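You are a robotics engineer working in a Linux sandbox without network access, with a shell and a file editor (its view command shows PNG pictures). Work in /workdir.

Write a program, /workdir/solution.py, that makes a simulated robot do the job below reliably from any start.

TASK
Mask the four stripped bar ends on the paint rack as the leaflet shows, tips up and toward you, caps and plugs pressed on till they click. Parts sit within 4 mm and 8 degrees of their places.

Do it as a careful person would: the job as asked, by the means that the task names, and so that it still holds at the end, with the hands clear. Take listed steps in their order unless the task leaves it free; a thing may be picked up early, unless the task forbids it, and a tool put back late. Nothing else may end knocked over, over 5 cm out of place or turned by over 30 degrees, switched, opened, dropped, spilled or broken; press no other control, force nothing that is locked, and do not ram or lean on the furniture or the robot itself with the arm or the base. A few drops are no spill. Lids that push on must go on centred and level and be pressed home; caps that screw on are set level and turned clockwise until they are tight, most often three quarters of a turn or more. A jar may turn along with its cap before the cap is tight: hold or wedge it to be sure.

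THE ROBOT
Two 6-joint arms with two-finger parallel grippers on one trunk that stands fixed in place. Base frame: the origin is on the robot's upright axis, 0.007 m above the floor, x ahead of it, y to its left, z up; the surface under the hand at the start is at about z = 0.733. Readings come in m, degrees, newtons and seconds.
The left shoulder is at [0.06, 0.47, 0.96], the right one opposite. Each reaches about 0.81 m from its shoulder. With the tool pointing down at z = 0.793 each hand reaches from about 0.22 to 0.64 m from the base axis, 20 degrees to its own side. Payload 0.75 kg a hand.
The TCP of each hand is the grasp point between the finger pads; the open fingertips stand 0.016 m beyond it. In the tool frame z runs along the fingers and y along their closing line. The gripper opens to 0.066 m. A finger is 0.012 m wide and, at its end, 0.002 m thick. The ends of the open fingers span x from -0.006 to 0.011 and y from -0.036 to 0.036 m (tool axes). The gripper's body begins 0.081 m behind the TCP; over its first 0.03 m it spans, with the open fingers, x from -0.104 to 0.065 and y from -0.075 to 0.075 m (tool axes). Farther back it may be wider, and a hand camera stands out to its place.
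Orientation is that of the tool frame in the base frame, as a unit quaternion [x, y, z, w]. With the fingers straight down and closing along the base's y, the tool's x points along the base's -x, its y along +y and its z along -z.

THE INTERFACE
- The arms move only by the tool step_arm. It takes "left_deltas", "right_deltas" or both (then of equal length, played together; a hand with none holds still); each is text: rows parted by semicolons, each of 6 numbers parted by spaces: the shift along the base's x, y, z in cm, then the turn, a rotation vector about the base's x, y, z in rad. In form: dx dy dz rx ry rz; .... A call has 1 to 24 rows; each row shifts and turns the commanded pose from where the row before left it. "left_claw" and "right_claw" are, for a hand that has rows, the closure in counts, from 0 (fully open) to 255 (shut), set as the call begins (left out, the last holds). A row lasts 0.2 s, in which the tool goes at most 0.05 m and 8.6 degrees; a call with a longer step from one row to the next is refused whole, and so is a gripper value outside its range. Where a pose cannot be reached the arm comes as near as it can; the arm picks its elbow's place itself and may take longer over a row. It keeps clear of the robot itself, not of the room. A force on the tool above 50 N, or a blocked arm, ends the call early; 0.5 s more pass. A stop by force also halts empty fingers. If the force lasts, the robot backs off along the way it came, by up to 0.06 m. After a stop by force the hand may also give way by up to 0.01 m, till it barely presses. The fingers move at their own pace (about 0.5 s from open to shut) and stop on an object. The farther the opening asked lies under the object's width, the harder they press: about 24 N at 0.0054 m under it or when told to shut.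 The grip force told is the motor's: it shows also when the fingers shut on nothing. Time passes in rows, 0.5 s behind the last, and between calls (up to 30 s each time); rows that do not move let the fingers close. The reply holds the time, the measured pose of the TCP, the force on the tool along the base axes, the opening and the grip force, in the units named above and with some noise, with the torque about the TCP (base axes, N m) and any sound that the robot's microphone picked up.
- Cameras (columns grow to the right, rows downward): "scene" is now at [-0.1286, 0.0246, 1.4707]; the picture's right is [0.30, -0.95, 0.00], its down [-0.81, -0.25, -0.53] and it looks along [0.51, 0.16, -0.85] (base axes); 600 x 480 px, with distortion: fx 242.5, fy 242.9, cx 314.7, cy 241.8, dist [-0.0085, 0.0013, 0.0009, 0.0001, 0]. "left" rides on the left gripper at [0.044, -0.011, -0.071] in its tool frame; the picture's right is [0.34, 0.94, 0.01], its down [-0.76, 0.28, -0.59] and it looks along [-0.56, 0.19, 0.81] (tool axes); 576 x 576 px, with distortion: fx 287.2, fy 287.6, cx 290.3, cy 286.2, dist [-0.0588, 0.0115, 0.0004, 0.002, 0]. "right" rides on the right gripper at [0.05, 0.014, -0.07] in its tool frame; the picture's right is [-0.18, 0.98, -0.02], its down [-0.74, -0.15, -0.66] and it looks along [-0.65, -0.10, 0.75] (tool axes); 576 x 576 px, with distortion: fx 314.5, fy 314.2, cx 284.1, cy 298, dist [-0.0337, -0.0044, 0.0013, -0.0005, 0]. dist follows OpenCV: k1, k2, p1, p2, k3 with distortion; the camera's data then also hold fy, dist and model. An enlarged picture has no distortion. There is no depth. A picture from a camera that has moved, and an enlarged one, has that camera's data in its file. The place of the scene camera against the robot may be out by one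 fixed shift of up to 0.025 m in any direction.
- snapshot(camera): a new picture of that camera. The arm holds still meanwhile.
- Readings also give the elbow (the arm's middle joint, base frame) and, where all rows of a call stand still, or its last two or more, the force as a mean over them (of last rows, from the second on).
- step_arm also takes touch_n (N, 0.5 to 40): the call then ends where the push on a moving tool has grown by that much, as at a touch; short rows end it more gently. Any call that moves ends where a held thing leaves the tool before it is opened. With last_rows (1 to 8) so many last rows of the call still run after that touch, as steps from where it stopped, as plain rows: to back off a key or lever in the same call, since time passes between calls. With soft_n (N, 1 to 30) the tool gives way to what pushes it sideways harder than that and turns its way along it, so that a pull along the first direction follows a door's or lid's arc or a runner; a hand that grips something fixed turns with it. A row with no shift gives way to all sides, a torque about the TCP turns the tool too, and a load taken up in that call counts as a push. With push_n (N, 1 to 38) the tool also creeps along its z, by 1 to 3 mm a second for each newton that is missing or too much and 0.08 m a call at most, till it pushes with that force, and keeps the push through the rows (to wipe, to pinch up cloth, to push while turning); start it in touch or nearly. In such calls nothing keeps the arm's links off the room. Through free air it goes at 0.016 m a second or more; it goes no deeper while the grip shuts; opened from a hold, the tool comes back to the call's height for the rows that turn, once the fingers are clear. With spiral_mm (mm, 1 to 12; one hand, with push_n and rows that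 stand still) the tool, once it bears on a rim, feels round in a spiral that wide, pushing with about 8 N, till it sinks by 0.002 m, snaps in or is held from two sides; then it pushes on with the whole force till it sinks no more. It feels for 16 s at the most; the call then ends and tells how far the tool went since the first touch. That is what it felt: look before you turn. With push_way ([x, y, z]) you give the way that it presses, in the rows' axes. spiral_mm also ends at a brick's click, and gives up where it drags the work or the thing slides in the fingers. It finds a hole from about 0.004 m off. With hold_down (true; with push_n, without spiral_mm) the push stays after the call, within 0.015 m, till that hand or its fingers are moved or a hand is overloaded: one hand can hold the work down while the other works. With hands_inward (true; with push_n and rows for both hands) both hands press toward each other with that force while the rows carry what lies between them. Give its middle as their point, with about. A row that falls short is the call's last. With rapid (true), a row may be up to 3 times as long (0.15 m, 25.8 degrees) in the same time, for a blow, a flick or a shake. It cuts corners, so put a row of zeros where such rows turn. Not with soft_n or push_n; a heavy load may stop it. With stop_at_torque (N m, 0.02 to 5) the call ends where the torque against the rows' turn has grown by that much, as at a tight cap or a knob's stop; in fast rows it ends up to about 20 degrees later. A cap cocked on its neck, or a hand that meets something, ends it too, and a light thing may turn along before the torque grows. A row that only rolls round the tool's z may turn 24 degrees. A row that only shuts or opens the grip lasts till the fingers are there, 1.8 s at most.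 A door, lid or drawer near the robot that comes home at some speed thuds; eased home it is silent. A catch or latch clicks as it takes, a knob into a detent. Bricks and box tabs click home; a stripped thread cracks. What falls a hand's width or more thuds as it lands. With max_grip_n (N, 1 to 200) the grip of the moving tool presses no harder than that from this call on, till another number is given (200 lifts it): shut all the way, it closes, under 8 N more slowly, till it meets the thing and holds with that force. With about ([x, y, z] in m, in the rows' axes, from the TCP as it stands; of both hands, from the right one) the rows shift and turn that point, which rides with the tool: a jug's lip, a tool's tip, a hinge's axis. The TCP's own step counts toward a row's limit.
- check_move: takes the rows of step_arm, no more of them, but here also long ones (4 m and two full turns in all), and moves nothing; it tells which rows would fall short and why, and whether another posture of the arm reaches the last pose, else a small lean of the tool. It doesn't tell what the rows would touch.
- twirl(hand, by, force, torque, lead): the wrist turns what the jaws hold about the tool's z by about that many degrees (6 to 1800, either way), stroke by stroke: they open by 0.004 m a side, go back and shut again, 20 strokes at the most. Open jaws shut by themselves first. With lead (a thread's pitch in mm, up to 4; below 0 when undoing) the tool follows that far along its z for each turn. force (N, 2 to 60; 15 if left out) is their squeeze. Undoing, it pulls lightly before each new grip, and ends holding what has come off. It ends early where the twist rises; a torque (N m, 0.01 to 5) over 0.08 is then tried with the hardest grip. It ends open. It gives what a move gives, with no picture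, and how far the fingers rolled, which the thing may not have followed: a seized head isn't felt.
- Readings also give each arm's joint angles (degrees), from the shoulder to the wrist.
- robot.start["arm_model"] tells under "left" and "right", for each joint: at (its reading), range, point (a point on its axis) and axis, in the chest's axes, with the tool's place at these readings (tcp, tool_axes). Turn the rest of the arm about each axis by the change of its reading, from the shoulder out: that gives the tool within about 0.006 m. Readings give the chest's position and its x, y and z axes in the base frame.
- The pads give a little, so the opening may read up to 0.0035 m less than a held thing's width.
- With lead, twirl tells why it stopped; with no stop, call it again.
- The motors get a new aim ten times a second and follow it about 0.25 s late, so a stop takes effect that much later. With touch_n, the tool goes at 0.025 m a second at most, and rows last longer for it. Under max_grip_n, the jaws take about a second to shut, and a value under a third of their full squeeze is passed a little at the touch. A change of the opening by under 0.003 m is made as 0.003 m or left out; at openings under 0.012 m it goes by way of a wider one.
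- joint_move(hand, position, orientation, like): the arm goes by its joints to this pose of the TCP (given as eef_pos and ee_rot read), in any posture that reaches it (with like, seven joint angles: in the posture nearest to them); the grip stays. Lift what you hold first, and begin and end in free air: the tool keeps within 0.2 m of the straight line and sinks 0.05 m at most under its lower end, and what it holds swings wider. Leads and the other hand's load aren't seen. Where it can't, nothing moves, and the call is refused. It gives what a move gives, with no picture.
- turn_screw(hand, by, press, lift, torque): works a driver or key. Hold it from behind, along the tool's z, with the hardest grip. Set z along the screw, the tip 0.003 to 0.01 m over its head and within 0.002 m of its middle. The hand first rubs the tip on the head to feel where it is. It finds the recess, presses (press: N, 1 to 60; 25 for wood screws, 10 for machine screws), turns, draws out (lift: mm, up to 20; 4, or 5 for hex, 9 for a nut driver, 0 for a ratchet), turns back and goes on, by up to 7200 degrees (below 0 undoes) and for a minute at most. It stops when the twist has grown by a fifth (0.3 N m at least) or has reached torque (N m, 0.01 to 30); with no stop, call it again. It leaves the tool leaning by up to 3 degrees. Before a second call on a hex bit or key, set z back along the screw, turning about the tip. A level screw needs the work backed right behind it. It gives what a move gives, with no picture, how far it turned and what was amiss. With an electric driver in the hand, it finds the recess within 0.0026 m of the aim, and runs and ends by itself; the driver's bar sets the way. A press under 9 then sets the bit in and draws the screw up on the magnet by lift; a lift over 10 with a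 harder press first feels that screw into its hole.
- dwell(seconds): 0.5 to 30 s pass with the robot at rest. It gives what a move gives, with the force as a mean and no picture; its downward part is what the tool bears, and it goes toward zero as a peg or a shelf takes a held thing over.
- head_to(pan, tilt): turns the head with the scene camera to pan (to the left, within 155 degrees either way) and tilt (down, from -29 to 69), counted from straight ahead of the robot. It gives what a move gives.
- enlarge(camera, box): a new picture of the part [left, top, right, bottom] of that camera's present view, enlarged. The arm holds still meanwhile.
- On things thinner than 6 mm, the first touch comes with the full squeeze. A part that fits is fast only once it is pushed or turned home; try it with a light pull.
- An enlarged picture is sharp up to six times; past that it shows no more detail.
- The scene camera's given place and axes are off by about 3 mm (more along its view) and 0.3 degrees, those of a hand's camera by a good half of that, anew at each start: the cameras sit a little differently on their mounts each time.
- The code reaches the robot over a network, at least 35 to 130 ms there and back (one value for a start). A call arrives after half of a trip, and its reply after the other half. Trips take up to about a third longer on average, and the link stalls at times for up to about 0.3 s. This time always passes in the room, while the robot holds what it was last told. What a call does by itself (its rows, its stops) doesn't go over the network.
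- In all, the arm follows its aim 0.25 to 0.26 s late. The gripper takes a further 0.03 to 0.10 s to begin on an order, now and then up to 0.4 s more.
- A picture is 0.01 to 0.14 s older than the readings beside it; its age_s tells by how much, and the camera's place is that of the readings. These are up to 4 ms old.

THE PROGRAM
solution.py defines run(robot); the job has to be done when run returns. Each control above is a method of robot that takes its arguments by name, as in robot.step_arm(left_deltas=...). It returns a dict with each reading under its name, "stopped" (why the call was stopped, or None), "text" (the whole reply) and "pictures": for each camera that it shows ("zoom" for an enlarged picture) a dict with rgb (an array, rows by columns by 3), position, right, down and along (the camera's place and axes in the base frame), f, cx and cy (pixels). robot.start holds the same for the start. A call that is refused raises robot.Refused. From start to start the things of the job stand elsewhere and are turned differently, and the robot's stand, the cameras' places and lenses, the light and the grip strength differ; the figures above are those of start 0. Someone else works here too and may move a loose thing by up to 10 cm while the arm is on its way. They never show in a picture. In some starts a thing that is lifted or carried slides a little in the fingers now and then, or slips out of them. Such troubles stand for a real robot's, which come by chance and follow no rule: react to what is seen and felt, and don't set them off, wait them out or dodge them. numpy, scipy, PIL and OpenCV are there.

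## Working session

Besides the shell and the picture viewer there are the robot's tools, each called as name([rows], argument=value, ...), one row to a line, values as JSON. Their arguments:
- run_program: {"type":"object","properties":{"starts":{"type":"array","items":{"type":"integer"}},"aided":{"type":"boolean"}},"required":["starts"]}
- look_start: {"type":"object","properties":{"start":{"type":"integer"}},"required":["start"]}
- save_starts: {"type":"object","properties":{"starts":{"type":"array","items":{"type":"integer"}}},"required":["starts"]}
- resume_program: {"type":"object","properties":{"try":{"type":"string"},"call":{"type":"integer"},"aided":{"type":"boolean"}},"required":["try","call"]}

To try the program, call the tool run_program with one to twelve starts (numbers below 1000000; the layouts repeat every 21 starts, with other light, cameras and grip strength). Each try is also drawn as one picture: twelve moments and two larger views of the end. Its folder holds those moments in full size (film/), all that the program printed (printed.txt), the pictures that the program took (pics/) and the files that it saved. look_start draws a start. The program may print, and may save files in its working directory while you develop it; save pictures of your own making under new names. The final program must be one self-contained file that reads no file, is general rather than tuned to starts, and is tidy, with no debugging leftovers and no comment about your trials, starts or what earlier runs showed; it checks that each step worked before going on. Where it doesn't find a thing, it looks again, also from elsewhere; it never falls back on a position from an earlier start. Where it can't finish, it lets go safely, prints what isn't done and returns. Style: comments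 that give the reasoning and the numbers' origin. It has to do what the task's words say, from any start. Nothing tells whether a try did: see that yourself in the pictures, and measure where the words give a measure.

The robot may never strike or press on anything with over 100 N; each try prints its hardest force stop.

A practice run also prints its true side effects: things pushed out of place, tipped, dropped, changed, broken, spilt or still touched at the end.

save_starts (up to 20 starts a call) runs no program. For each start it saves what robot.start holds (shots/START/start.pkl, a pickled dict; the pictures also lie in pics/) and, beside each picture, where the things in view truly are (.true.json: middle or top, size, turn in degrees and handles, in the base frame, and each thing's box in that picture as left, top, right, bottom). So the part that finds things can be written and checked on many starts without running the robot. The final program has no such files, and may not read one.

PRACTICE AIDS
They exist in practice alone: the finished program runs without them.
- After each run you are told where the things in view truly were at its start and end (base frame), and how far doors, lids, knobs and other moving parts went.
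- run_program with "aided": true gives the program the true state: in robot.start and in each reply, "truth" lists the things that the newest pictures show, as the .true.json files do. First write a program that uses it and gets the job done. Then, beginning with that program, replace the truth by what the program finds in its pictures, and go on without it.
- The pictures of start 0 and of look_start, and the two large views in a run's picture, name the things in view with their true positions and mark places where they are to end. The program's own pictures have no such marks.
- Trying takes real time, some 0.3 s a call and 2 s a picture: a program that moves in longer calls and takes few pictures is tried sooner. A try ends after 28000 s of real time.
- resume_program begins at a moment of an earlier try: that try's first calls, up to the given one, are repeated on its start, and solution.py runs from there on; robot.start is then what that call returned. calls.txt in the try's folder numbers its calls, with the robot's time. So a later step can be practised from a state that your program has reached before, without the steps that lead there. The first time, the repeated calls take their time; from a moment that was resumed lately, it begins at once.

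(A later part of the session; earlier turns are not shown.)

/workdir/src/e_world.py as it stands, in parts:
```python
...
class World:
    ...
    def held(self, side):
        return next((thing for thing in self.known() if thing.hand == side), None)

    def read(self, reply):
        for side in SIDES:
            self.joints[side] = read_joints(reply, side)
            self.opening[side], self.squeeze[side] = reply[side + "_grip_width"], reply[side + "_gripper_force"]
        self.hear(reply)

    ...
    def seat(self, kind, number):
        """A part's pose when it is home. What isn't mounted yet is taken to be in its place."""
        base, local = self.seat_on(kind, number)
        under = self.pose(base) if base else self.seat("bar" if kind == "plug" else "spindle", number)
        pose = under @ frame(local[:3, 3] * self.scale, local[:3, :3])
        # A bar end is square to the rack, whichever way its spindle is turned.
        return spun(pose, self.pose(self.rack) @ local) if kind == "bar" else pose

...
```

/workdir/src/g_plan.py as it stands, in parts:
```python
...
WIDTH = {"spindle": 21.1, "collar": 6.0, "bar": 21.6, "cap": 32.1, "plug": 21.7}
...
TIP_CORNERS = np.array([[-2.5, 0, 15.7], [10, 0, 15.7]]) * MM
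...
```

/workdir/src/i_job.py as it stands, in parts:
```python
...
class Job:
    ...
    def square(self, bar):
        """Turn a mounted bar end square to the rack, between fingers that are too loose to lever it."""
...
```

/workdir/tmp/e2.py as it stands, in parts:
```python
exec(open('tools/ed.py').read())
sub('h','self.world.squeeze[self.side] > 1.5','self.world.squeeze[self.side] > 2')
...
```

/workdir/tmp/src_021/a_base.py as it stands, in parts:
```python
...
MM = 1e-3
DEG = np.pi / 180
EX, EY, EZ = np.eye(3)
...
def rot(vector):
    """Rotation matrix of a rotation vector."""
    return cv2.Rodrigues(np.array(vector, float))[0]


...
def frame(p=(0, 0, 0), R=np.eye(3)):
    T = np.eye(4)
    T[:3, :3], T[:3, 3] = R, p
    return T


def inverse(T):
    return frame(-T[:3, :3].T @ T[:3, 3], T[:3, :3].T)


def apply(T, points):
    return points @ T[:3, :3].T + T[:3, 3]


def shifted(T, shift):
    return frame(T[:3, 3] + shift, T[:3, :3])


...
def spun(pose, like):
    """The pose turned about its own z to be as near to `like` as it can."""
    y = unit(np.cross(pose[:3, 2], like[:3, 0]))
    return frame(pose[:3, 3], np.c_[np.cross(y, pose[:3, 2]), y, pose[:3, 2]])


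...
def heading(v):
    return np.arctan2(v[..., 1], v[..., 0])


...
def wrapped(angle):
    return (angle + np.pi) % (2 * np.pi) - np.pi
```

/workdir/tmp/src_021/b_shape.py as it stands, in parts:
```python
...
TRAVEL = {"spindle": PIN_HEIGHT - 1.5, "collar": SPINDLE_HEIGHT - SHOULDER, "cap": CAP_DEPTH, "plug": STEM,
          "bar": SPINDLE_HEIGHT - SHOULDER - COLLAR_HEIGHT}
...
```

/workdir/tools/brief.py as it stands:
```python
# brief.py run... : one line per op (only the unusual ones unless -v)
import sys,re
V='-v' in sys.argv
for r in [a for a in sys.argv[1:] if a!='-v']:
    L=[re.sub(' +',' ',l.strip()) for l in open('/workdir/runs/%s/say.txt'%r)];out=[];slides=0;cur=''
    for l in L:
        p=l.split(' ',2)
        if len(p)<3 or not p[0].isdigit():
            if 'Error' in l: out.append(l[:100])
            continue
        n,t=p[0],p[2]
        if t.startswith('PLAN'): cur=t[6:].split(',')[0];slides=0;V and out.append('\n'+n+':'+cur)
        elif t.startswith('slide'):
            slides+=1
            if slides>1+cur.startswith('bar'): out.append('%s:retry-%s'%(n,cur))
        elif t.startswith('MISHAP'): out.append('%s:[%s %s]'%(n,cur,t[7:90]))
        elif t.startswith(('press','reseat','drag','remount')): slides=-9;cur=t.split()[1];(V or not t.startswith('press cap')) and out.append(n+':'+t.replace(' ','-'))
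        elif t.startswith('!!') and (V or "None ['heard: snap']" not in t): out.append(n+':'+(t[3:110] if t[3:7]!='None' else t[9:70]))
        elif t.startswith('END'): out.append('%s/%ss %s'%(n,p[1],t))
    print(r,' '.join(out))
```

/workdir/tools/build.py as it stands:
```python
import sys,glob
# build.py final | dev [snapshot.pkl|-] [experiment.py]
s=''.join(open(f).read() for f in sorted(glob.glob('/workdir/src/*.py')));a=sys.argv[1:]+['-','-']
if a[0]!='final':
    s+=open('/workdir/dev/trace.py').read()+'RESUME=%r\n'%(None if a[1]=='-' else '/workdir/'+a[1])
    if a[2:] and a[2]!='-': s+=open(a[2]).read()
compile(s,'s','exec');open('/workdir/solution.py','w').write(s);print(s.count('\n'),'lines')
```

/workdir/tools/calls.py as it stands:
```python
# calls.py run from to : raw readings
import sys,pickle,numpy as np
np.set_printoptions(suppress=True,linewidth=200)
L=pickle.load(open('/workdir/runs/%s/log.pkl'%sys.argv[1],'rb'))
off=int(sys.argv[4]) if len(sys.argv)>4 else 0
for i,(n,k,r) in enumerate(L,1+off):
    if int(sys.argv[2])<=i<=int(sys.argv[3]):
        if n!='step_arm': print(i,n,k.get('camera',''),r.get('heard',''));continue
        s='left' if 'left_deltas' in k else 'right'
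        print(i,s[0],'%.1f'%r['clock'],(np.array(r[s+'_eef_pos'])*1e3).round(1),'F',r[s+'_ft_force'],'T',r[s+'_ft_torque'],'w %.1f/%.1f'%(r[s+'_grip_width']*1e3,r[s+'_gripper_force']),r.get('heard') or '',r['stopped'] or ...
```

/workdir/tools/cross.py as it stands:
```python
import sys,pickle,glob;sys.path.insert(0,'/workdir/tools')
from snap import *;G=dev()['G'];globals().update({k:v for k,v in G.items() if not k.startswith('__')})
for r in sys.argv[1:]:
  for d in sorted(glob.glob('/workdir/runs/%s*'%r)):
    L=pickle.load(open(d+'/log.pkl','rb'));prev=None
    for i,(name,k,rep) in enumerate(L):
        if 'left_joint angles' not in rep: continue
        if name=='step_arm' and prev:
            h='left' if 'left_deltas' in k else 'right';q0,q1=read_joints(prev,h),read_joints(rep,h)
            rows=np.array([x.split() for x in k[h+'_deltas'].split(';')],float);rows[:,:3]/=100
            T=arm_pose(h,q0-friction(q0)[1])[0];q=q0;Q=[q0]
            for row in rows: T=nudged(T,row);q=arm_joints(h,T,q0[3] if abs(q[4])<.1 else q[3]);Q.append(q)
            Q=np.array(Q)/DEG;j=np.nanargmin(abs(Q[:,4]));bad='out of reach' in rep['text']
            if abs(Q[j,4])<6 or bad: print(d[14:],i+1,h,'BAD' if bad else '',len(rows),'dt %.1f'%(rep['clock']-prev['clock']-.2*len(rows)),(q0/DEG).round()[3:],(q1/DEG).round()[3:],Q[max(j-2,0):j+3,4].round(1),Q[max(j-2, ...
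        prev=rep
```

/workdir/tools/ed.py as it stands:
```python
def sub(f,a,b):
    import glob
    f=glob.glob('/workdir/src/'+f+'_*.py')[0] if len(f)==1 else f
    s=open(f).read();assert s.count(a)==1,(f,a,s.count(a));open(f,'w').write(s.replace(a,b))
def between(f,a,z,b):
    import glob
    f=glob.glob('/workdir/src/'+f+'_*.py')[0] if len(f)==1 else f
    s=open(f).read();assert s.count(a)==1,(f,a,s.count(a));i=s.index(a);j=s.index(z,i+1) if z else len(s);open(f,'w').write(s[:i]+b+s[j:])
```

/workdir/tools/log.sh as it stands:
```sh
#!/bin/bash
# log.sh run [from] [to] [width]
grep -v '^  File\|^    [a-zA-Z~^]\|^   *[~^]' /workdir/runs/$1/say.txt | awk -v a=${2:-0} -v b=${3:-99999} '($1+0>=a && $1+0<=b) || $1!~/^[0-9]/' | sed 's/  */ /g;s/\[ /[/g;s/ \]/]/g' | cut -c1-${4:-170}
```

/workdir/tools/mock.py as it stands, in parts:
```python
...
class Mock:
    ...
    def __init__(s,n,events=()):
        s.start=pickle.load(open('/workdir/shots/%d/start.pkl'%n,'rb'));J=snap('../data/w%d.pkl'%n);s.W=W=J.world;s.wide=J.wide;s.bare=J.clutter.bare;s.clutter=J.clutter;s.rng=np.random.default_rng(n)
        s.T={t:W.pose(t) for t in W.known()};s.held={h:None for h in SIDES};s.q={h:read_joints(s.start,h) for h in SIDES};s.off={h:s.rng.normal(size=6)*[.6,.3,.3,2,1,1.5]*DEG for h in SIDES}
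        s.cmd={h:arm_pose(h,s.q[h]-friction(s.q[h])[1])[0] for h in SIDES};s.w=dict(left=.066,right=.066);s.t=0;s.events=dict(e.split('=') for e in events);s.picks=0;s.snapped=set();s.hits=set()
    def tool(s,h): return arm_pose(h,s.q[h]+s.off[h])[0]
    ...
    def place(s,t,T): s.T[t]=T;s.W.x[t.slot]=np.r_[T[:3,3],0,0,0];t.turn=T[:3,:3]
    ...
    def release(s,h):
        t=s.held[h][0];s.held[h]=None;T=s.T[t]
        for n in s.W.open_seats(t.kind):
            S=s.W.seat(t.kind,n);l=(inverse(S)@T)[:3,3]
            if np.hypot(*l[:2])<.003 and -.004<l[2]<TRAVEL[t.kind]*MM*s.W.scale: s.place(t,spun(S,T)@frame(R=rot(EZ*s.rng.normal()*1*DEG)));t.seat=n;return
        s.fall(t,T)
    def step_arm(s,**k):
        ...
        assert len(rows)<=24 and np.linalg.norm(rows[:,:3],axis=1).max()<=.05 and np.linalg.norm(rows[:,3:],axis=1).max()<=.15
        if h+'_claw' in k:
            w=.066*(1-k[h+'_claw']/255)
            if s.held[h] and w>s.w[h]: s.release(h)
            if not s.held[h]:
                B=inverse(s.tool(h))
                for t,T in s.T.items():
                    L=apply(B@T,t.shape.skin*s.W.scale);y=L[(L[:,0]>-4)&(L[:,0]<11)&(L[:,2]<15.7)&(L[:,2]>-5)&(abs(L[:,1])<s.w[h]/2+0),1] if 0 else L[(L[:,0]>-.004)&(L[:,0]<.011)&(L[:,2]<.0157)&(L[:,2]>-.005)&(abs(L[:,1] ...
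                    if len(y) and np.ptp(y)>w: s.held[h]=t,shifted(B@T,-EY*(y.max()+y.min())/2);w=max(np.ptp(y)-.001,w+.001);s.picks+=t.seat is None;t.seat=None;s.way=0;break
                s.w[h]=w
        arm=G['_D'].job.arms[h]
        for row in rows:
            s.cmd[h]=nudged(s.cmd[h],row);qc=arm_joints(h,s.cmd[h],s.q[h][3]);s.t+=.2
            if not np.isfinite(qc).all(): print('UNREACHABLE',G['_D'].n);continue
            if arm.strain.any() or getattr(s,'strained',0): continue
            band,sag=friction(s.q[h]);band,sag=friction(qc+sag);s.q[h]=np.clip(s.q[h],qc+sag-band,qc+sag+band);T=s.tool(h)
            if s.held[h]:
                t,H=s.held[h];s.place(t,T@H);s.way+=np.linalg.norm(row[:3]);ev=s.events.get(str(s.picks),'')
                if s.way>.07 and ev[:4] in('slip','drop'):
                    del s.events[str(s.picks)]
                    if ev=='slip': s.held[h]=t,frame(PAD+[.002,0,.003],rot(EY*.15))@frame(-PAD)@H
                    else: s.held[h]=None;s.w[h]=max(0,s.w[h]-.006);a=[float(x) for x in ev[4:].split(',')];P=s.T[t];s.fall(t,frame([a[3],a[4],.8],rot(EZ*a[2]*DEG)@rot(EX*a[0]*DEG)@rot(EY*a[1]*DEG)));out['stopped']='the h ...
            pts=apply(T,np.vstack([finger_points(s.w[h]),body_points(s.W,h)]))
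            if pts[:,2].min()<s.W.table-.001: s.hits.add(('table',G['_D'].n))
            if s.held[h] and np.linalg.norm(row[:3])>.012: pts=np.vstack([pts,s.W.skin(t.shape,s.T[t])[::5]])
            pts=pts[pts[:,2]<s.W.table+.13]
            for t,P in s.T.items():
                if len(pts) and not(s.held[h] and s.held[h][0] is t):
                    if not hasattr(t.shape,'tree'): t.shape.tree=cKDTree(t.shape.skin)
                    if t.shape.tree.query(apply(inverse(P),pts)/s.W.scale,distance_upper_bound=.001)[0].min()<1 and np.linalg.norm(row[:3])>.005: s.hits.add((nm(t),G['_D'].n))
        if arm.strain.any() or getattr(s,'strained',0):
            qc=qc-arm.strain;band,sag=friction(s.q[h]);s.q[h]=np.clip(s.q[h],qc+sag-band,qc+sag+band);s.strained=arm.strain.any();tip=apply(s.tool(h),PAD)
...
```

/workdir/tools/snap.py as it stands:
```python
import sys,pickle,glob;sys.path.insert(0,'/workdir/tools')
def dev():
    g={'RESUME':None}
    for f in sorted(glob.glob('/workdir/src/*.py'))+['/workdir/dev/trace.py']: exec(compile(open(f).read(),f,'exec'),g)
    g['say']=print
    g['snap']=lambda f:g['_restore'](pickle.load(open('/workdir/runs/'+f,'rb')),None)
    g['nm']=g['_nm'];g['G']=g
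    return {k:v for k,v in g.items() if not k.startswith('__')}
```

```bash
cd /workdir && export OMP_NUM_THREADS=1; cat > tmp/e3.py <<'EOF'
exec(open('tools/ed.py').read())
f='tools/mock.py'
sub(f,"s.place(t,spun(S,T)@frame(R=rot(EZ*s.rng.normal()*1*DEG)));t.seat=n;return",
"""
                s.place(t,spun(S,T)@frame(R=rot(EZ*s.rng.normal()*(3 if 'hang' in s.events and t not in s.once else .5)*DEG)));t.seat=n
                if t.kind=='bar':
                    for u in s.T:
                        if u.kind=='plug' and u.seat==n: s.place(u,s.W.seat('plug',n))
                if 'hang' in s.events and t.kind=='collar' and t not in s.once:
                    d,a=[(10,8),(7,10),(5,16),(3,25)][n];s.hung[t]=s.T[t];s.place(t,S@frame(EZ*(TRAVEL['collar']*s.W.scale-d)*MM,rot(rot(EZ*s.rng.uniform(0,6.3))@EY*a*DEG)))
                s.once.add(t);return""")
sub(f,"s.hits=set()","s.hits=set();s.once=set();s.hung={}")
sub(f,"if len(y) and np.ptp(y)>w: s.held[h]=t,shifted(B@T,-EY*(y.max()+y.min())/2);w=max(np.ptp(y)-.001,w+.001)","if len(y) and np.ptp(y)>w-.001*(t.kind=='bar'): s.held[h]=t,shifted(B@T,-EY*(y.max()+y.min())/2);w=max(min(np.ptp(y),WIDTH[t.kind]*MM*s.W.scale)-.001,w+.001)")
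sub(f,"            if pts[:,2].min()<s.W.table-.001","""            for u in list(s.hung):
                for g in(1,-1):
                    l=apply(inverse(s.T[u])@T,TIP_CORNERS[1]+EY*g*(s.w[h]/2+MM))/MM/s.W.scale
                    if u in s.hung and l[2]<7.5 and np.hypot(*l[:2])<16 and not s.held[h] and k.get(h+'_claw') is None and s.t>getattr(s,'rel',0)+4: print('PRESS',G['_D'].n,'r %.1f'%np.hypot(*l[:2]),'off high %.0f'%(wrapped(heading(l)-heading(s.T[u][2,:3]))/DEG),'w %.0f'%(s.w[h]/MM),'tilt %.0f'%(np.arccos(s.T[u][2,2])/DEG));s.place(u,s.hung.pop(u))
            if pts[:,2].min()<s.W.table-.001""")
sub(f,"t=s.held[h][0];s.held[h]=None;T=s.T[t]","t=s.held[h][0];s.held[h]=None;T=s.T[t];s.rel=s.t")
EOF
python tmp/e3.py; (timeout 500 python tools/mock.py 3 hang=1 | tail -12 &  timeout 500 python tools/mock.py 9 hang=1 | tail -12; wait) 2>&1
```

```text
PRESS 167 r 14.7 off high -6 w 6 tilt 8
PRESS 193 r 14.3 off high -33 w 6 tilt 25
PRESS 219 r 14.7 off high 3 w 23 tilt 16
PRESS 247 r 14.6 off high 0 w 25 tilt 10
All four bar ends are masked.
mock 9 calls 630 82s mounted 20 snapped 8 skew [-0.8, 0.4, -0.1, 0.6] hits [('collar2', 187), ('cap1', 395), ('cap2', 427), ('cap0', 457), ('cap3', 489), ('holder3', 503), ('holder3', 527), ('holder3', 550), ('holder3', 573), ('spindle3', 603), ('collar1', 603), ('plug0', 603)]
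PRESS 149 r 14.8 off high -28 w 6 tilt 8
PRESS 175 r 14.9 off high 1 w 6 tilt 16
PRESS 202 r 14.6 off high -6 w 21 tilt 10
PRESS 230 r 14.5 off high -5 w 6 tilt 25
All four bar ends are masked.
mock 3 calls 678 95s mounted 20 snapped 8 skew [0.6, 0.3, 0.2, -0.3] hits [('spindle0', 151), ('cap0', 436), ('cap2', 470), ('cap1', 515), ('holder3', 529), ('holder3', 552), ('holder3', 575), ('holder3', 600), ('spindle0', 630), ('plug0', 630), ('collar0', 630), ('spindle2', 647)]
```

```bash
cd /workdir && python tools/build.py dev
```

```text
2628 lines
```

run_program(starts=[207,208,210,211,212,213,214,222])

```text
start 207: the program ran to its end; ended at 1206 s after 761 calls; force stops 0; side effects: none; picture: runs/025_start207/film.png
truly, at the start (base frame, m): wooden spindle middle [0.381, 0.113, 0.786], turned 167.0 degrees; masking collar middle [0.515, 0.112, 0.753], turned 177.0 degrees; stripped bar end middle [0.495, 0.318, 0.77], turned -154.0 degrees; wooden spindle middle [0.389, 0.171, 0.786], turned -164.0 degrees; masking collar middle [0.397, -0.029, 0.753], turned -156.0 degrees; stripped bar end middle [0.519, 0.21, 0.77], turned 174.0 degrees; wooden spindle middle [0.417, 0.064, 0.786], turned -96.0 degrees; masking collar middle [0.475, 0.16, 0.753], turned 19.0 degrees; stripped bar end middle [0.528, -0.129, 0.77], turned -177.0 degrees; wooden spindle middle [0.534, -0.078, 0.786], turned -82.0 degrees; masking collar middle [0.685, -0.25, 0.753], turned -71.0 degrees; stripped bar end middle [0.537, -0.205, 0.77], turned 177.0 degrees; masking cap middle [0.322, 0.26, 0.757], turned 142.0 degrees; masking plug middle [0.309, 0.152, 0.768], turned -148.0 degrees; masking cap middle [0.503, -0.006, 0.757], turned -102.0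 degrees; masking plug middle [0.311, 0.104, 0.768], turned 130.0 degrees
truly, at the end (base frame, m): wooden spindle middle [0.574, 0.022, 0.804], turned 93.0 degrees; masking collar middle [0.568, 0.086, 0.803], turned 156.0 degrees; stripped bar end middle [0.515, 0.145, 0.828], turned -174.0 degrees; wooden spindle middle [0.56, 0.149, 0.804], turned -150.0 degrees; masking collar middle [0.574, 0.023, 0.803], turned -115.0 degrees; stripped bar end middle [0.522, 0.082, 0.828], turned -175.0 degrees; wooden spindle middle [0.567, 0.086, 0.804], turned -84.0 degrees; masking collar middle [0.56, 0.149, 0.803], turned 1.0 degrees; stripped bar end middle [0.529, 0.018, 0.828], turned -175.0 degrees; wooden spindle middle [0.582, -0.041, 0.804], turned -103.0 degrees; stripped bar end middle [0.536, -0.046, 0.828], turned -173.0 degrees; masking cap middle [0.559, 0.149, 0.841], turned 91.0 degrees; masking plug middle [0.438, 0.137, 0.844], turned 94.0 degrees; masking cap middle [0.566, 0.086, 0.841], turned -103.0 degrees; masking plug middle [0.452, 0.01, 0.843], turned 16.0 degrees; masking cap middle [0.581, -0.041, 0.841], turned -5.0 degrees
Setback: the right arm fell short of its path
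All four bar ends are masked.

start 208: the program ran to its end; ended at 1097 s after 755 calls; force stops 0; side effects: none; picture: runs/025_start208/film.png
truly, at the start (base frame, m): wooden spindle middle [0.269, 0.189, 0.774], turned 2.0 degrees; masking collar middle [0.298, 0.3, 0.743], turned -157.0 degrees; stripped bar end middle [0.471, 0.369, 0.759], turned -167.0 degrees; wooden spindle middle [0.348, 0.31, 0.774], turned -75.0 degrees; masking collar middle [0.251, 0.371, 0.743], turned 81.0 degrees; stripped bar end middle [0.477, 0.28, 0.759], turned 172.0 degrees; wooden spindle middle [0.379, -0.167, 0.774], turned -180.0 degrees; masking collar middle [0.465, 0.142, 0.743], turned -47.0 degrees; stripped bar end middle [0.546, -0.038, 0.759], turned -165.0 degrees; wooden spindle middle [0.478, 0.07, 0.774], turned 83.0 degrees; masking collar middle [0.448, 0.222, 0.743], turned -27.0 degrees; stripped bar end middle [0.546, -0.125, 0.759], turned -166.0 degrees; masking cap middle [0.315, 0.233, 0.746], turned 130.0 degrees; masking plug middle [0.286, 0.112, 0.757], turned 84.0 degrees; masking cap middle [0.411, 0.147, 0.746], turned 55.0 degrees; masking plug middle [0.286, 0.066, 0.757], turned 71.0 degrees
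truly, at the end (base frame, m): wooden spindle middle [0.537, 0.163, 0.793], turned 25.0 degrees; masking collar middle [0.526, 0.224, 0.791], turned -157.0 degrees; stripped bar end middle [0.483, 0.218, 0.816], turned -171.0 degrees; wooden spindle middle [0.526, 0.225, 0.793], turned -74.0 degrees; masking collar middle [0.558, 0.041, 0.791], turned -82.0 degrees; stripped bar end middle [0.493, 0.156, 0.816], turned -170.0 degrees; masking collar middle [0.547, 0.102, 0.791], turned -52.0 degrees; stripped bar end middle [0.514, 0.033, 0.815], turned -170.0 degrees; wooden spindle middle [0.547, 0.102, 0.793], turned 79.0 degrees; masking collar middle [0.537, 0.163, 0.791], turned -24.0 degrees; stripped bar end middle [0.504, 0.095, 0.816], turned -170.0 degrees; masking cap middle [0.536, 0.163, 0.828], turned 96.0 degrees; masking plug middle [0.408, 0.207, 0.831], turned -31.0 degrees; masking cap middle [0.525, 0.225, 0.828], turned 66.0 degrees; masking plug middle [0.43, 0.082, 0.831], turned -49.0 degrees; masking cap middle [0.547, 0.102, 0.828], turned -169.0 degrees
All four bar ends are masked.

start 210: the program ran to its end; ended at 1178 s after 761 calls; force stops 0; side effects: none; picture: runs/025_start210/film.png
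truly, at the start (base frame, m): wooden spindle middle [0.478, 0.197, 0.77], turned -17.0 degrees; masking collar middle [0.247, 0.393, 0.738], turned 27.0 degrees; stripped bar end middle [0.471, 0.433, 0.755], turned -172.0 degrees; wooden spindle middle [0.535, 0.506, 0.77], turned -45.0 degrees; masking collar middle [0.309, -0.102, 0.738], turned -66.0 degrees; stripped bar end middle [0.479, 0.366, 0.755], turned -163.0 degrees; wooden spindle middle [0.462, 0.096, 0.77], turned 179.0 degrees; masking collar middle [0.421, 0.221, 0.738], turned 52.0 degrees; stripped bar end middle [0.318, 0.243, 0.755], turned -107.0 degrees; wooden spindle middle [0.34, -0.053, 0.77], turned -74.0 degrees; masking collar middle [0.396, -0.133, 0.738], turned -38.0 degrees; stripped bar end middle [0.52, -0.068, 0.755], turned 174.0 degrees; masking cap middle [0.273, 0.47, 0.741], turned 168.0 degrees; masking plug middle [0.576, 0.023, 0.752], turned -91.0 degrees; masking cap middle [0.289, -0.011, 0.741], turned 15.0 degrees; masking plug middle [0.53, 0.012, 0.752], turned 173.0 degrees
truly, at the end (base frame, m): wooden spindle middle [0.546, 0.214, 0.789], turned -13.0 degrees; stripped bar end middle [0.501, 0.207, 0.812], turned -171.0 degrees; wooden spindle middle [0.537, 0.276, 0.789], turned -117.0 degrees; stripped bar end middle [0.51, 0.145, 0.812], turned -173.0 degrees; wooden spindle middle [0.555, 0.151, 0.789], turned -157.0 degrees; masking collar middle [0.546, 0.214, 0.787], turned -9.0 degrees; stripped bar end middle [0.492, 0.271, 0.812], turned -173.0 degrees; stripped bar end middle [0.52, 0.081, 0.812], turned -171.0 degrees; masking cap middle [0.536, 0.276, 0.825], turned 169.0 degrees; masking plug middle [0.416, 0.261, 0.828], turned 0.0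 degrees; masking cap middle [0.554, 0.15, 0.825], turned 47.0 degrees; masking plug middle [0.444, 0.068, 0.828], turned 122.0 degrees; masking cap middle [0.564, 0.088, 0.825], turned -19.0 degrees; masking plug middle [0.434, 0.135, 0.826], turned -9.0 degrees; masking cap middle [0.545, 0.214, 0.825], turned 175.0 degrees; masking plug middle [0.425, 0.196, 0.828], turned 5.0 degrees
Setback: the left arm was stopped in row 5 (left hand): the held thing left the tool; the commanded pose is now the measured one
All four bar ends are masked.

start 211: the program ran to its end; ended at 1094 s after 699 calls; force stops 0; side effects: none; picture: runs/025_start211/film.png
truly, at the start (base frame, m): wooden spindle middle [0.621, 0.413, 0.775], turned -107.0 degrees; masking collar middle [0.493, 0.056, 0.745], turned 154.0 degrees; stripped bar end middle [0.471, 0.345, 0.761], turned 175.0 degrees; wooden spindle middle [0.475, 0.199, 0.775], turned -11.0 degrees; masking collar middle [0.369, -0.152, 0.745], turned -90.0 degrees; stripped bar end middle [0.276, 0.138, 0.761], turned -95.0 degrees; wooden spindle middle [0.416, -0.243, 0.775], turned -38.0 degrees; masking collar middle [0.323, -0.2, 0.745], turned -65.0 degrees; stripped bar end middle [0.499, 0.275, 0.761], turned 17.0 degrees; wooden spindle middle [0.348, 0.136, 0.775], turned 141.0 degrees; masking collar middle [0.406, 0.092, 0.745], turned -89.0 degrees; stripped bar end middle [0.537, -0.049, 0.761], turned -8.0 degrees; masking cap middle [0.359, 0.265, 0.749], turned 95.0 degrees; masking plug middle [0.578, -0.117, 0.758], turned -131.0 degrees; masking cap middle [0.296, 0.358, 0.749], turned 90.0 degrees; masking plug middle [0.536, -0.127, 0.758], turned -36.0 degrees
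truly, at the end (base frame, m): wooden spindle middle [0.563, 0.083, 0.792], turned -169.0 degrees; masking collar middle [0.558, 0.141, 0.791], turned 152.0 degrees; stripped bar end middle [0.516, 0.137, 0.814], turned -174.0 degrees; wooden spindle middle [0.557, 0.141, 0.792], turned -7.0 degrees; stripped bar end middle [0.521, 0.08, 0.814], turned -175.0 degrees; stripped bar end middle [0.511, 0.196, 0.814], turned -174.0 degrees; wooden spindle middle [0.552, 0.2, 0.792], turned 159.0 degrees; masking collar middle [0.552, 0.199, 0.791], turned -76.0 degrees; stripped bar end middle [0.526, 0.022, 0.814], turned -175.0 degrees; masking cap middle [0.552, 0.2, 0.825], turned 126.0 degrees; masking plug middle [0.446, 0.13, 0.828], turned 127.0 degrees; masking cap middle [0.567, 0.025, 0.825], turned -136.0 degrees; masking plug middle [0.451, 0.074, 0.828], turned -71.0 degrees; masking cap middle [0.557, 0.141, 0.825], turned -44.0 degrees; masking plug middle [0.456, 0.016, 0.828], turned 114.0 degrees; masking cap middle [0.562, 0.083, 0.825], turned 29.0 degrees
All four bar ends are masked.

start 212: the program ran to its end; ended at 1197 s after 763 calls; force stops 0; side effects: none; picture: runs/025_start212/film.png
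truly, at the start (base frame, m): wooden spindle middle [0.314, 0.245, 0.77], turned 38.0 degrees; masking collar middle [0.529, -0.008, 0.741], turned 127.0 degrees; stripped bar end middle [0.56, 0.305, 0.756], turned -171.0 degrees; wooden spindle middle [0.698, 0.3, 0.77], turned 176.0 degrees; masking collar middle [0.366, -0.164, 0.741], turned 105.0 degrees; stripped bar end middle [0.572, 0.209, 0.756], turned -179.0 degrees; wooden spindle middle [0.346, -0.265, 0.77], turned 69.0 degrees; masking collar middle [0.462, -0.262, 0.741], turned -163.0 degrees; stripped bar end middle [0.581, -0.146, 0.756], turned 169.0 degrees; wooden spindle middle [0.463, -0.197, 0.77], turned 145.0 degrees; masking collar middle [0.561, 0.148, 0.741], turned -79.0 degrees; stripped bar end middle [0.591, -0.223, 0.756], turned 176.0 degrees; masking cap middle [0.445, 0.06, 0.744], turned -155.0 degrees; masking plug middle [0.334, 0.097, 0.754], turned 4.0 degrees; masking cap middle [0.547, -0.066, 0.744], turned -37.0 degrees; masking plug middle [0.345, 0.056, 0.754], turned -92.0 degrees
truly, at the end (base frame, m): wooden spindle middle [0.62, 0.076, 0.787], turned -152.0 degrees; stripped bar end middle [0.575, 0.131, 0.808], turned -177.0 degrees; wooden spindle middle [0.616, 0.134, 0.787], turned 159.0 degrees; masking collar middle [0.624, 0.019, 0.786], turned 108.0 degrees; stripped bar end middle [0.579, 0.074, 0.808], turned -177.0 degrees; wooden spindle middle [0.628, -0.039, 0.787], turned -147.0 degrees; masking collar middle [0.628, -0.039, 0.786], turned -114.0 degrees; stripped bar end middle [0.583, 0.016, 0.808], turned -177.0 degrees; masking collar middle [0.616, 0.134, 0.786], turned -103.0 degrees; stripped bar end middle [0.587, -0.042, 0.808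], turned -175.0 degrees; masking cap middle [0.615, 0.134, 0.82], turned -155.0 degrees; masking plug middle [0.509, 0.07, 0.822], turned -105.0 degrees; masking cap middle [0.627, -0.039, 0.82], turned -61.0 degrees; masking plug middle [0.513, 0.012, 0.823], turned 135.0 degrees; masking cap middle [0.623, 0.019, 0.82], turned 168.0 degrees; masking plug middle [0.505, 0.127, 0.822], turned -93.0 degrees
Setback: the right arm fell short of its path
All four bar ends are masked.

start 213: the program ran to its end; ended at 1128 s after 759 calls; force stops 0; side effects: none; picture: runs/025_start213/film.png
truly, at the start (base frame, m): wooden spindle middle [0.352, 0.179, 0.784], turned -127.0 degrees; masking collar middle [0.419, -0.23, 0.754], turned 101.0 degrees; stripped bar end middle [0.593, 0.113, 0.769], turned 178.0 degrees; wooden spindle middle [0.496, -0.209, 0.784], turned 159.0 degrees; masking collar middle [0.495, -0.028, 0.754], turned -85.0 degrees; stripped bar end middle [0.584, 0.037, 0.769], turned 164.0 degrees; wooden spindle middle [0.449, -0.447, 0.784], turned 128.0 degrees; masking collar middle [0.361, -0.317, 0.754], turned -163.0 degrees; stripped bar end middle [0.508, -0.291, 0.769], turned -171.0 degrees; wooden spindle middle [0.405, -0.054, 0.784], turned 26.0 degrees; masking collar middle [0.393, 0.136, 0.754], turned 161.0 degrees; stripped bar end middle [0.491, -0.363, 0.769], turned 164.0 degrees; masking cap middle [0.418, 0.229, 0.757], turned 86.0 degrees; masking plug middle [0.345, -0.026, 0.767], turned -173.0 degrees; masking cap middle [0.524, 0.165, 0.757], turned 59.0 degrees; masking plug middle [0.339, -0.068, 0.767], turned 142.0 degrees
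truly, at the end (base frame, m): wooden spindle middle [0.606, -0.033, 0.801], turned -116.0 degrees; masking collar middle [0.582, -0.206, 0.799], turned 137.0 degrees; stripped bar end middle [0.565, -0.027, 0.822], turned 172.0 degrees; stripped bar end middle [0.557, -0.086, 0.822], turned 173.0 degrees; wooden spindle middle [0.581, -0.206, 0.801], turned 176.0 degrees; stripped bar end middle [0.54, -0.201, 0.822], turned 174.0 degrees; wooden spindle middle [0.59, -0.149, 0.801], turned 9.0 degrees; masking collar middle [0.606, -0.033, 0.799], turned 119.0 degrees; stripped bar end middle [0.549, -0.144, 0.822], turned 173.0 degrees; masking cap middle [0.589, -0.149, 0.834], turned 61.0 degrees; masking plug middle [0.496, -0.015, 0.835], turned -76.0 degrees; masking cap middle [0.606, -0.033, 0.834], turned -29.0 degrees; masking plug middle [0.487, -0.077, 0.837], turned -99.0 degrees; masking cap middle [0.581, -0.206, 0.834], turned 167.0 degrees; masking plug middle [0.479, -0.136, 0.837], turned -93.0 degrees; masking cap middle [0.597, -0.091, 0.834], turned -106.0 degrees
Setback: the collar isn't where it was
Setback: a mounted bar doesn't show where it was
All four bar ends are masked.

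start 214: the program ran to its end; ended at 1536 s after 1034 calls; force stops 0; side effects: none; picture: runs/025_start214/film.png
truly, at the start (base frame, m): wooden spindle middle [0.466, 0.162, 0.776], turned -73.0 degrees; masking collar middle [0.412, -0.039, 0.746], turned -91.0 degrees; stripped bar end middle [0.576, 0.122, 0.762], turned 152.0 degrees; wooden spindle middle [0.402, 0.171, 0.776], turned 76.0 degrees; masking collar middle [0.48, -0.042, 0.746], turned -133.0 degrees; stripped bar end middle [0.563, 0.028, 0.762], turned 155.0 degrees; wooden spindle middle [0.427, -0.416, 0.776], turned -24.0 degrees; masking collar middle [0.438, -0.229, 0.746], turned 1.0 degrees; stripped bar end middle [0.492, -0.294, 0.762], turned 180.0 degrees; wooden spindle middle [0.426, -0.184, 0.776], turned 21.0 degrees; masking collar middle [0.407, -0.142, 0.746], turned -55.0 degrees; stripped bar end middle [0.472, -0.375, 0.762], turned 166.0 degrees; masking cap middle [0.472, -0.118, 0.749], turned 96.0 degrees; masking plug middle [0.354, 0.044, 0.759], turned 128.0 degrees; masking cap middle [0.314, -0.299, 0.749], turned 33.0 degrees; masking plug middle [0.338, 0.002, 0.759], turned -89.0 degrees
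truly, at the end (base frame, m): wooden spindle middle [0.588, -0.115, 0.794], turned -115.0 degrees; masking collar middle [0.588, -0.114, 0.793], turned -96.0 degrees; stripped bar end middle [0.546, -0.107, 0.817], turned 170.0 degrees; wooden spindle middle [0.599, -0.055, 0.794], turned 85.0 degrees; masking collar middle [0.599, -0.055, 0.793], turned -99.0 degrees; stripped bar end middle [0.557, -0.048, 0.817], turned 170.0 degrees; wooden spindle middle [0.566, -0.233, 0.794], turned -8.0 degrees; masking collar middle [0.566, -0.233, 0.793], turned -22.0 degrees; stripped bar end middle [0.535, -0.165, 0.817], turned 168.0 degrees; wooden spindle middle [0.577, -0.174, 0.794], turned 27.0 degrees; masking collar middle [0.577, -0.174, 0.793], turned -70.0 degrees; stripped bar end middle [0.523, -0.227, 0.817], turned 171.0 degrees; masking cap middle [0.587, -0.114, 0.829], turned 172.0 degrees; masking plug middle [0.451, -0.216, 0.832], turned -115.0 degrees; masking cap middle [0.565, -0.233, 0.829], turned 83.0 degrees; masking plug middle [0.474, -0.094, 0.832], turned 32.0 degrees
Setback: the fingers missed the cap
Setback: the fingers missed the cap
Setback: the fingers missed the cap
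Setback: the fingers missed the cap
Setback: the fingers missed the cap
Setback: the fingers missed the cap
Setback: the fingers missed the cap
Setback: the cap isn't where it was
Setback: the fingers missed the cap
Setback: the fingers missed the cap
Setback: the fingers missed the cap
Setback: the fingers missed the cap
Setback: a mounted bar doesn't show where it was
All four bar ends are masked.

start 222: the program ran to its end; ended at 1259 s after 808 calls; force stops 0; side effects: none; picture: runs/025_start222/film.png
truly, at the start (base frame, m): wooden spindle middle [0.378, -0.105, 0.777], turned -45.0 degrees; masking collar middle [0.429, 0.146, 0.744], turned 171.0 degrees; stripped bar end middle [0.56, 0.16, 0.762], turned 168.0 degrees; wooden spindle middle [0.51, -0.133, 0.777], turned 168.0 degrees; masking collar middle [0.442, -0.014, 0.744], turned 80.0 degrees; stripped bar end middle [0.558, 0.084, 0.762], turned -179.0 degrees; wooden spindle middle [0.465, -0.159, 0.777], turned -57.0 degrees; masking collar middle [0.362, 0.094, 0.744], turned 122.0 degrees; stripped bar end middle [0.523, -0.262, 0.762], turned 163.0 degrees; wooden spindle middle [0.325, -0.327, 0.777], turned 155.0 degrees; masking collar middle [0.414, 0.052, 0.744], turned -25.0 degrees; stripped bar end middle [0.306, -0.033, 0.762], turned -102.0 degrees; masking cap middle [0.445, 0.198, 0.748], turned -111.0 degrees; masking plug middle [0.546, -0.368, 0.759], turned 28.0 degrees; masking cap middle [0.534, -0.011, 0.748], turned 138.0 degrees; masking plug middle [0.501, -0.349, 0.759], turned 148.0 degrees
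truly, at the end (base frame, m): wooden spindle middle [0.598, -0.013, 0.797], turned -77.0 degrees; masking collar middle [0.599, -0.013, 0.795], turned 162.0 degrees; stripped bar end middle [0.552, -0.006, 0.821], turned 172.0 degrees; masking collar middle [0.565, -0.206, 0.795], turned 50.0 degrees; stripped bar end middle [0.541, -0.068, 0.821], turned 170.0 degrees; wooden spindle middle [0.587, -0.077, 0.797], turned -91.0 degrees; masking collar middle [0.587, -0.077, 0.795], turned 80.0 degrees; stripped bar end middle [0.53, -0.134, 0.821], turned 170.0 degrees; masking collar middle [0.576, -0.142, 0.795], turned -30.0 degrees; stripped bar end middle [0.519, -0.198, 0.821], turned 170.0 degrees; masking cap middle [0.597, -0.013, 0.834], turned -144.0 degrees; masking plug middle [0.441, -0.185, 0.837], turned 141.0 degrees; masking cap middle [0.586, -0.077, 0.834], turned 140.0 degrees; masking plug middle [0.474, 0.005, 0.837], turned -73.0 degrees; masking cap middle [0.575, -0.142, 0.834], turned -146.0 degrees; masking plug middle [0.464, -0.054, 0.837], turned 79.0 degrees
Setback: a mounted bar doesn't show where it was
All four bar ends are masked.
```

```bash
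cd /workdir && export OMP_NUM_THREADS=1; python tools/brief.py $(cd runs; ls -d 025_*) | cut -c1-330; python tools/cross.py 025 | awk '/BAD/ || $6>2.0'
```

```text
025_start207 192:press-collar2 277:press-collar3 289:press-collar3 298:press-collar3 332:TIGHT 25.0 clutter 4 560:"right hand out of reach, approached as far as the arm can: r 560:[cap1 the right arm fell short of its path] 638:retry-plug2 667:retry-plug1 694:retry-plug3 724:retry-plug0 761/1205.3s END cpu 67 real 1509
025_start208 249:press-collar0 249:TIGHT 2.6 clutter 0 265:TIGHT 2.6 clutter 0 610:retry-plug1 639:retry-plug2 669:retry-plug0 695:retry-plug3 755/1096.5s END cpu 59 real 1453
025_start210 169:press-collar3 200:press-collar1 200:TIGHT 2.6 clutter 0 208:TIGHT 0.4 clutter 0 209:stopped in row 5 (left hand): the held thing left the tool; the commanded pose is now the measured one ['st 209:[collar0 the left arm was stopped in row 5 (left hand): the held thing left the tool; the co] 246:press-collar0 255:p
025_start211 104:TIGHT 15.4 clutter 8 209:press-collar3 554:retry-plug3 580:retry-plug2 607:retry-plug0 608:'heard: pop'] 661:retry-plug1 699/1093.2s END cpu 51 real 1421
025_start212 62:TIGHT 16.2 clutter 41 124:"right hand out of reach, approached as far as the arm can: r 124:[spindle1 the right arm fell short of its path] 249:press-collar2 597:retry-plug3 627:retry-plug1 654:retry-plug2 686:retry-plug0 763/1196.8s END cpu 56 real 1445
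025_start213 212:press-collar2 224:[collar0 the collar isn't where it was] 617:retry-plug2 648:retry-plug1 676:retry-plug3 678:'heard: pop'] 680:'heard: snap, snap'] 705:retry-plug0 725:[plug0 a mounted bar doesn't show where it was] 759/1127.4s END cpu 65 real 1463
025_start214 208:retry-collar2 219:press-collar2 253:press-collar3 321:stopped in row 2 (right hand): the held thing left the tool; the commanded pose is now the measured one ['s 324:[cap1 the fingers missed the cap] 340:stopped in row 2 (right hand): the held thing left the tool; the commanded pose is now the measured one ['s 3
025_start222 623:retry-plug1 649:retry-plug0 679:retry-plug2 708:retry-plug3 795:[plug3 a mounted bar doesn't show where it was] 808/1256.5s END cpu 70 real 1587
025_start207 560 right BAD 24 dt -0.6 [ 5. 48. -3.] [-47.   1.  37.] [ 5.6  4.1 -4.  -4.8 -8.2] [-56. -66. -49. -56. -64.]
025_start210 634 right  24 dt 6.7 [ 79. -64. -50.] [ 2. 86.  7.] [-9.  -4.7  3.5  4.8 11.5] [44. 35. 62. 54. 44.]
025_start212 124 right BAD 24 dt -1.0 [ -36.   29. -135.] [-37.   0. -67.] [ 4.8  3.4  2.  -6.2 -6.5] [-17. -13.  -2. -29. -28.]
025_start212 133 right  24 dt 2.1 [-5. 93.  9.] [-11. -39.   9.] [  5.3   4.   -3.9  -8.1 -12.7] [-17. -17. -20. -20. -18.]
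025_start212 437 left  22 dt 3.5 [ 2. 87. -1.] [-62. -28.  41.] [  5.7   4.4  -3.7  -8.  -14.8] [-42. -44. -49. -53. -56.]
025_start214 666 right  24 dt 3.6 [ 1. 89.  6.] [-114.  -19.  100.] [ 6.6  4.6  3.5  6.2 12.6] [-81. -85.  79.  75.  71.]
025_start222 747 left  24 dt 2.3 [ 0. 88. -1.] [ 48. -10.  42.] [ 6.5  4.3 -3.8 -4.4 -7.8] [41. 43. 44. 46. 47.]
025_start222 766 left  24 dt 2.2 [ 1. 89. -1.] [ 49. -10.  41.] [ 6.7  4.3 -3.8 -4.  -7.4] [42. 43. 45. 46. 47.]
```

```bash
cd /workdir && export OMP_NUM_THREADS=1; tools/log.sh 025_start214 313 345 170 | grep -v "see scene"; python tools/calls.py 025_start214 320 324; grep "grip\|PLAN" runs/025_start214/say.txt | awk '$1>313 && $1<760' | grep -v "grip 4[01]" | sed 's/  */ /g;s/F \[.*\]//' | cut -c1-110 | head -60
```

```text
 313 486.1 grip 41.9 F [5. 4.3 0.9] w 42.2/0.1
 314 488.4 line [0.3507 -0.1895 0.8085] [-0.2 -0.8 0.9] [-0.2 -0.2 -0.] F [-2.6 -2. -9.2] w 42.2/0.0
 314 488.4 PLAN (cap1,carry(right 3.1 pitch -8 from [0.472 -0.117 0.742] to [0.3 -0.42 0.742]),None) cpu 4.8
 314 488.4 pick right cap1 carry(right 3.1 pitch -8 from [0.472 -0.117 0.742] to [0.3 -0.42 0.742])
 315 497.6 travel right [0.47 -0.112 0.807] [-0.8 -0.2 -1.3] [-0. 0.3 -0.2] q [44. 51. 59. -8. 74. -68.] cpu 0.1
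 316 497.6 see right cap1:62/0 wob [-0.1 0. -0.1] [0. 0. -0.]
 317 500.2 line [0.4707 -0.1122 0.763] [-0.5 0.8 1.5] [0.2 0.2 0.6] F [5.5 4.4 4.9] w 42.2/0.1
 320 503.7 settle 3 [-0.4 0.2 0.3] [0.1 -0. -0.2] q [44. 55. 60. -8. 68. -67.]
 321 505.4 !! stopped in row 2 (right hand): the held thing left the tool; the commanded pose is now the measured one ['stopped in row 2 (right hand): the held thing left
 322 506.4 grip 29.0 F [-8.3 -7.1 0.] w 26.6/24.2
 323 507.9 grip 41.9 F [-8.2 -7.4 0.6] w 41.8/0.1
 324 510.3 line [0.4697 -0.112 0.8072] [5.7 6.2 12.2] [1.2 -1.2 -0.1] F [3.1 2.9 -7.2] w 41.8/0.1
 324 510.3 MISHAP the fingers missed the cap
 324 510.3 free_hands
 324 510.3 take_stock
 324 510.3 overview
 325 515.5 travel right [0.3 -0.45 1.052] [-0.3 -1.4 1.7] [0.2 -0.6 0.3] q [4. -23. 114. 0. 88. 4.] cpu 0.0
 331 515.5 search_by_hand ..
 331 515.5 PLAN (cap1,carry(right 3.2 pitch 8 from [0.472 -0.117 0.742] to [0.39 -0.11 0.742]),None) cpu 7.7
 331 515.5 pick right cap1 carry(right 3.2 pitch 8 from [0.472 -0.117 0.742] to [0.39 -0.11 0.742])
 332 528.9 travel right [0.474 -0.115 0.808] [-2.1 -1.5 -3.8] [-0.5 0.7 -0.3] q [40. 43. 73. 0. 56. -2.] cpu 0.0
 333 528.9 see right cap1:70/0 wob [-0. 0. -0.1] [0. 0. -0.]
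 334 531.5 line [0.4736 -0.1153 0.764] [1. 0.8 0.9] [-0.3 0.2 -0.] F [3.2 1.6 5.] w 41.8/0.0
 339 537.3 settle 5 [-0.1 0.6 0.5] [0.2 0. 0.] q [40. 47. 74. 1. 50. -2.]
 340 539.2 !! stopped in row 2 (right hand): the held thing left the tool; the commanded pose is now the measured one ['stopped in row 2 (right hand): the held thing left
 341 540.1 grip 29.0 F [-5.5 -3.9 0.1] w 26.6/25.6
 342 541.5 grip 41.9 F [-5. -3.9 -1.2] w 41.8/0.0
 343 543.9 line [0.4734 -0.1145 0.8086] [5.1 4.4 10.8] [1. -1.2 0.1] F [-3.5 -1.4 -7.5] w 41.8/0.0
 343 543.9 MISHAP the fingers missed the cap
 343 543.9 free_hands
 343 543.9 take_stock
 343 543.9 overview
 344 548.8 travel right [0.3 -0.45 1.052] [1.8 -0.1 2.4] [0. -0.3 0.3] q [5. -22. 113. -0. 89. 4.] cpu 0.0
320 r 503.7 [ 470.1 -115.7  761.3] F [16.7, 14.6, -5.4] T [-0.14, 0.02, 0.02] w 42.2/0.1  
321 r 505.4 [ 469.6 -115.6  761.2] F [-7.0, -7.8, 1.2] T [0.17, -0.28, 0.08] w 26.6/24.4  stopped in row 2 (right hand): the held thing left the tool; the commanded pose is now the measured one
322 r 506.4 [ 469.6 -115.7  761.2] F [-8.3, -7.1, 0.0] T [0.17, -0.25, 0.07] w 26.6/24.2  
323 r 507.9 [ 469.6 -115.7  761.2] F [-8.2, -7.4, 0.6] T [0.18, -0.29, 0.06] w 41.8/0.1  
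324 r 510.3 [ 475.4 -109.4  818.3] F [3.1, 2.9, -7.2] T [0.15, -0.26, 0.05] w 41.8/0.1  
 314 488.4 PLAN (cap1,carry(right 3.1 pitch -8 from [ 0.472 -0.117 0.742] to [ 0.3 -0.42 0.742]),None) cpu 4.8
 322 506.4 grip 29.0  w 26.6/24.2
 331 515.5 PLAN (cap1,carry(right 3.2 pitch 8 from [ 0.472 -0.117 0.742] to [ 0.39 -0.11 0.742]),None) cpu 7.7
 341 540.1 grip 29.0  w 26.6/25.6
 350 548.8 PLAN (cap1,carry(right 3.3 pitch -24 from [ 0.472 -0.116 0.742] to [ 0.3 -0.42 0.742]),None) cpu 3.
 354 562.5 grip 29.0  w 30.0/7.6
 362 578.7 PLAN (bar3,carry(right 1.0 pitch 0 from [ 0.515 -0.384 0.743] to [ 0.567 -0.232 0.797]),0) cpu 0.5
 371 592.4 grip 13.5  w 20.4/33.0
 391 618.4 grip 31.5  w 31.4/0.1
 393 621.0 PLAN (bar2,carry(right 1.1 pitch 0 from [ 0.536 -0.293 0.743] to [ 0.578 -0.172 0.797]),1) cpu 0.5
 399 631.7 grip 13.5  w 20.4/32.9
 422 662.2 grip 31.5  w 31.4/0.0
 424 664.8 PLAN (bar1,carry(left 5.9 pitch -40 from [0.601 0.011 0.743] to [ 0.6 -0.054 0.797]),3) cpu 0.4
 432 688.9 grip 13.5  w 20.4/32.5
 457 722.0 grip 31.5  w 31.4/0.1
 459 724.6 PLAN (bar0,carry(left 4.9 pitch 16 from [0.612 0.104 0.743] to [ 0.4 -0.13 0.742]),None) cpu 2.1
 466 740.3 grip 13.5  w 20.4/32.8
 475 756.1 grip 31.5  w 31.4/0.0
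 476 758.5 PLAN (bar0,carry(right 1.4 pitch -16 from [ 0.402 -0.131 0.742] to [ 0.589 -0.112 0.797]),2) cpu 0.
 485 778.6 grip 13.5  w 20.4/32.1
 505 805.6 grip 31.5  w 31.1/0.0
 515 817.9 PLAN (cap3,carry(right 1.3 pitch -24 from [ 0.315 -0.298 0.742] to [ 0.566 -0.231 0.822]),0) cpu 0.
 521 829.7 grip 29.0  w 26.6/24.7
 530 837.6 PLAN (cap2,carry(right 1.4 pitch 24 from [ 0.349 -0.19 0.742] to [ 0.588 -0.113 0.822]),2) cpu 0.2
 535 848.2 grip 29.0  w 27.0/24.5
 544 855.6 PLAN (cap3,carry(right 1.6 pitch -40 from [ 0.316 -0.298 0.742] to [ 0.566 -0.231 0.822]),0) cpu 0.
 549 866.9 grip 29.0  w 26.6/24.8
 558 875.2 PLAN (cap0,carry(right 1.8 pitch 40 from [ 0.366 -0.341 0.742] to [ 0.599 -0.053 0.822]),3) cpu 0.2
 566 890.5 grip 29.0  w 26.6/24.7
 576 900.2 PLAN (cap2,carry(right 2.0 pitch 8 from [ 0.349 -0.19 0.742] to [ 0.566 -0.231 0.822]),0) cpu 2.0
 583 914.8 grip 29.0  w 27.0/25.2
 592 922.5 PLAN (cap1,carry(right 2.4 pitch -24 from [ 0.297 -0.421 0.742] to [ 0.577 -0.172 0.822]),1) cpu 2.
 601 933.0 PLAN (cap0,carry(right 2.4 pitch 24 from [ 0.365 -0.341 0.742] to [ 0.577 -0.172 0.821]),1) cpu 2.2
 607 947.9 grip 29.0  w 30.0/7.8
 635 983.6 PLAN (cap3,carry(right 2.2 pitch -8 from [ 0.316 -0.298 0.742] to [ 0.566 -0.232 0.822]),0) cpu 1.2
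 641 997.0 grip 29.0  w 27.0/25.6
 650 1004.2 PLAN (cap2,carry(right 2.4 pitch 24 from [ 0.35 -0.19 0.742] to [ 0.566 -0.232 0.822]),0) cpu 1.5
 656 1016.9 grip 29.0  w 27.0/24.5
 665 1024.5 PLAN (cap2,carry(right 2.7 pitch 40 from [ 0.35 -0.19 0.742] to [ 0.598 -0.053 0.822]),3) cpu 1.8
 671 1043.5 grip 29.0  w 30.3/7.8
 708 1090.8 PLAN (cap3,carry(right 2.6 pitch -40 from [ 0.316 -0.298 0.742] to [ 0.566 -0.232 0.822]),0) cpu 0
 714 1103.0 grip 29.0  w 27.0/24.4
 723 1111.4 PLAN (cap1,carry(right 3.0 pitch 40 from [ 0.255 -0.378 0.742] to [ 0.587 -0.113 0.822]),2) cpu 1.
 729 1125.4 grip 29.0  w 27.0/24.6
 739 1135.6 PLAN (cap3,carry(right 3.1 pitch 8 from [ 0.316 -0.298 0.742] to [ 0.566 -0.231 0.822]),0) cpu 1.2
 745 1147.8 grip 29.0  w 30.0/7.8
```

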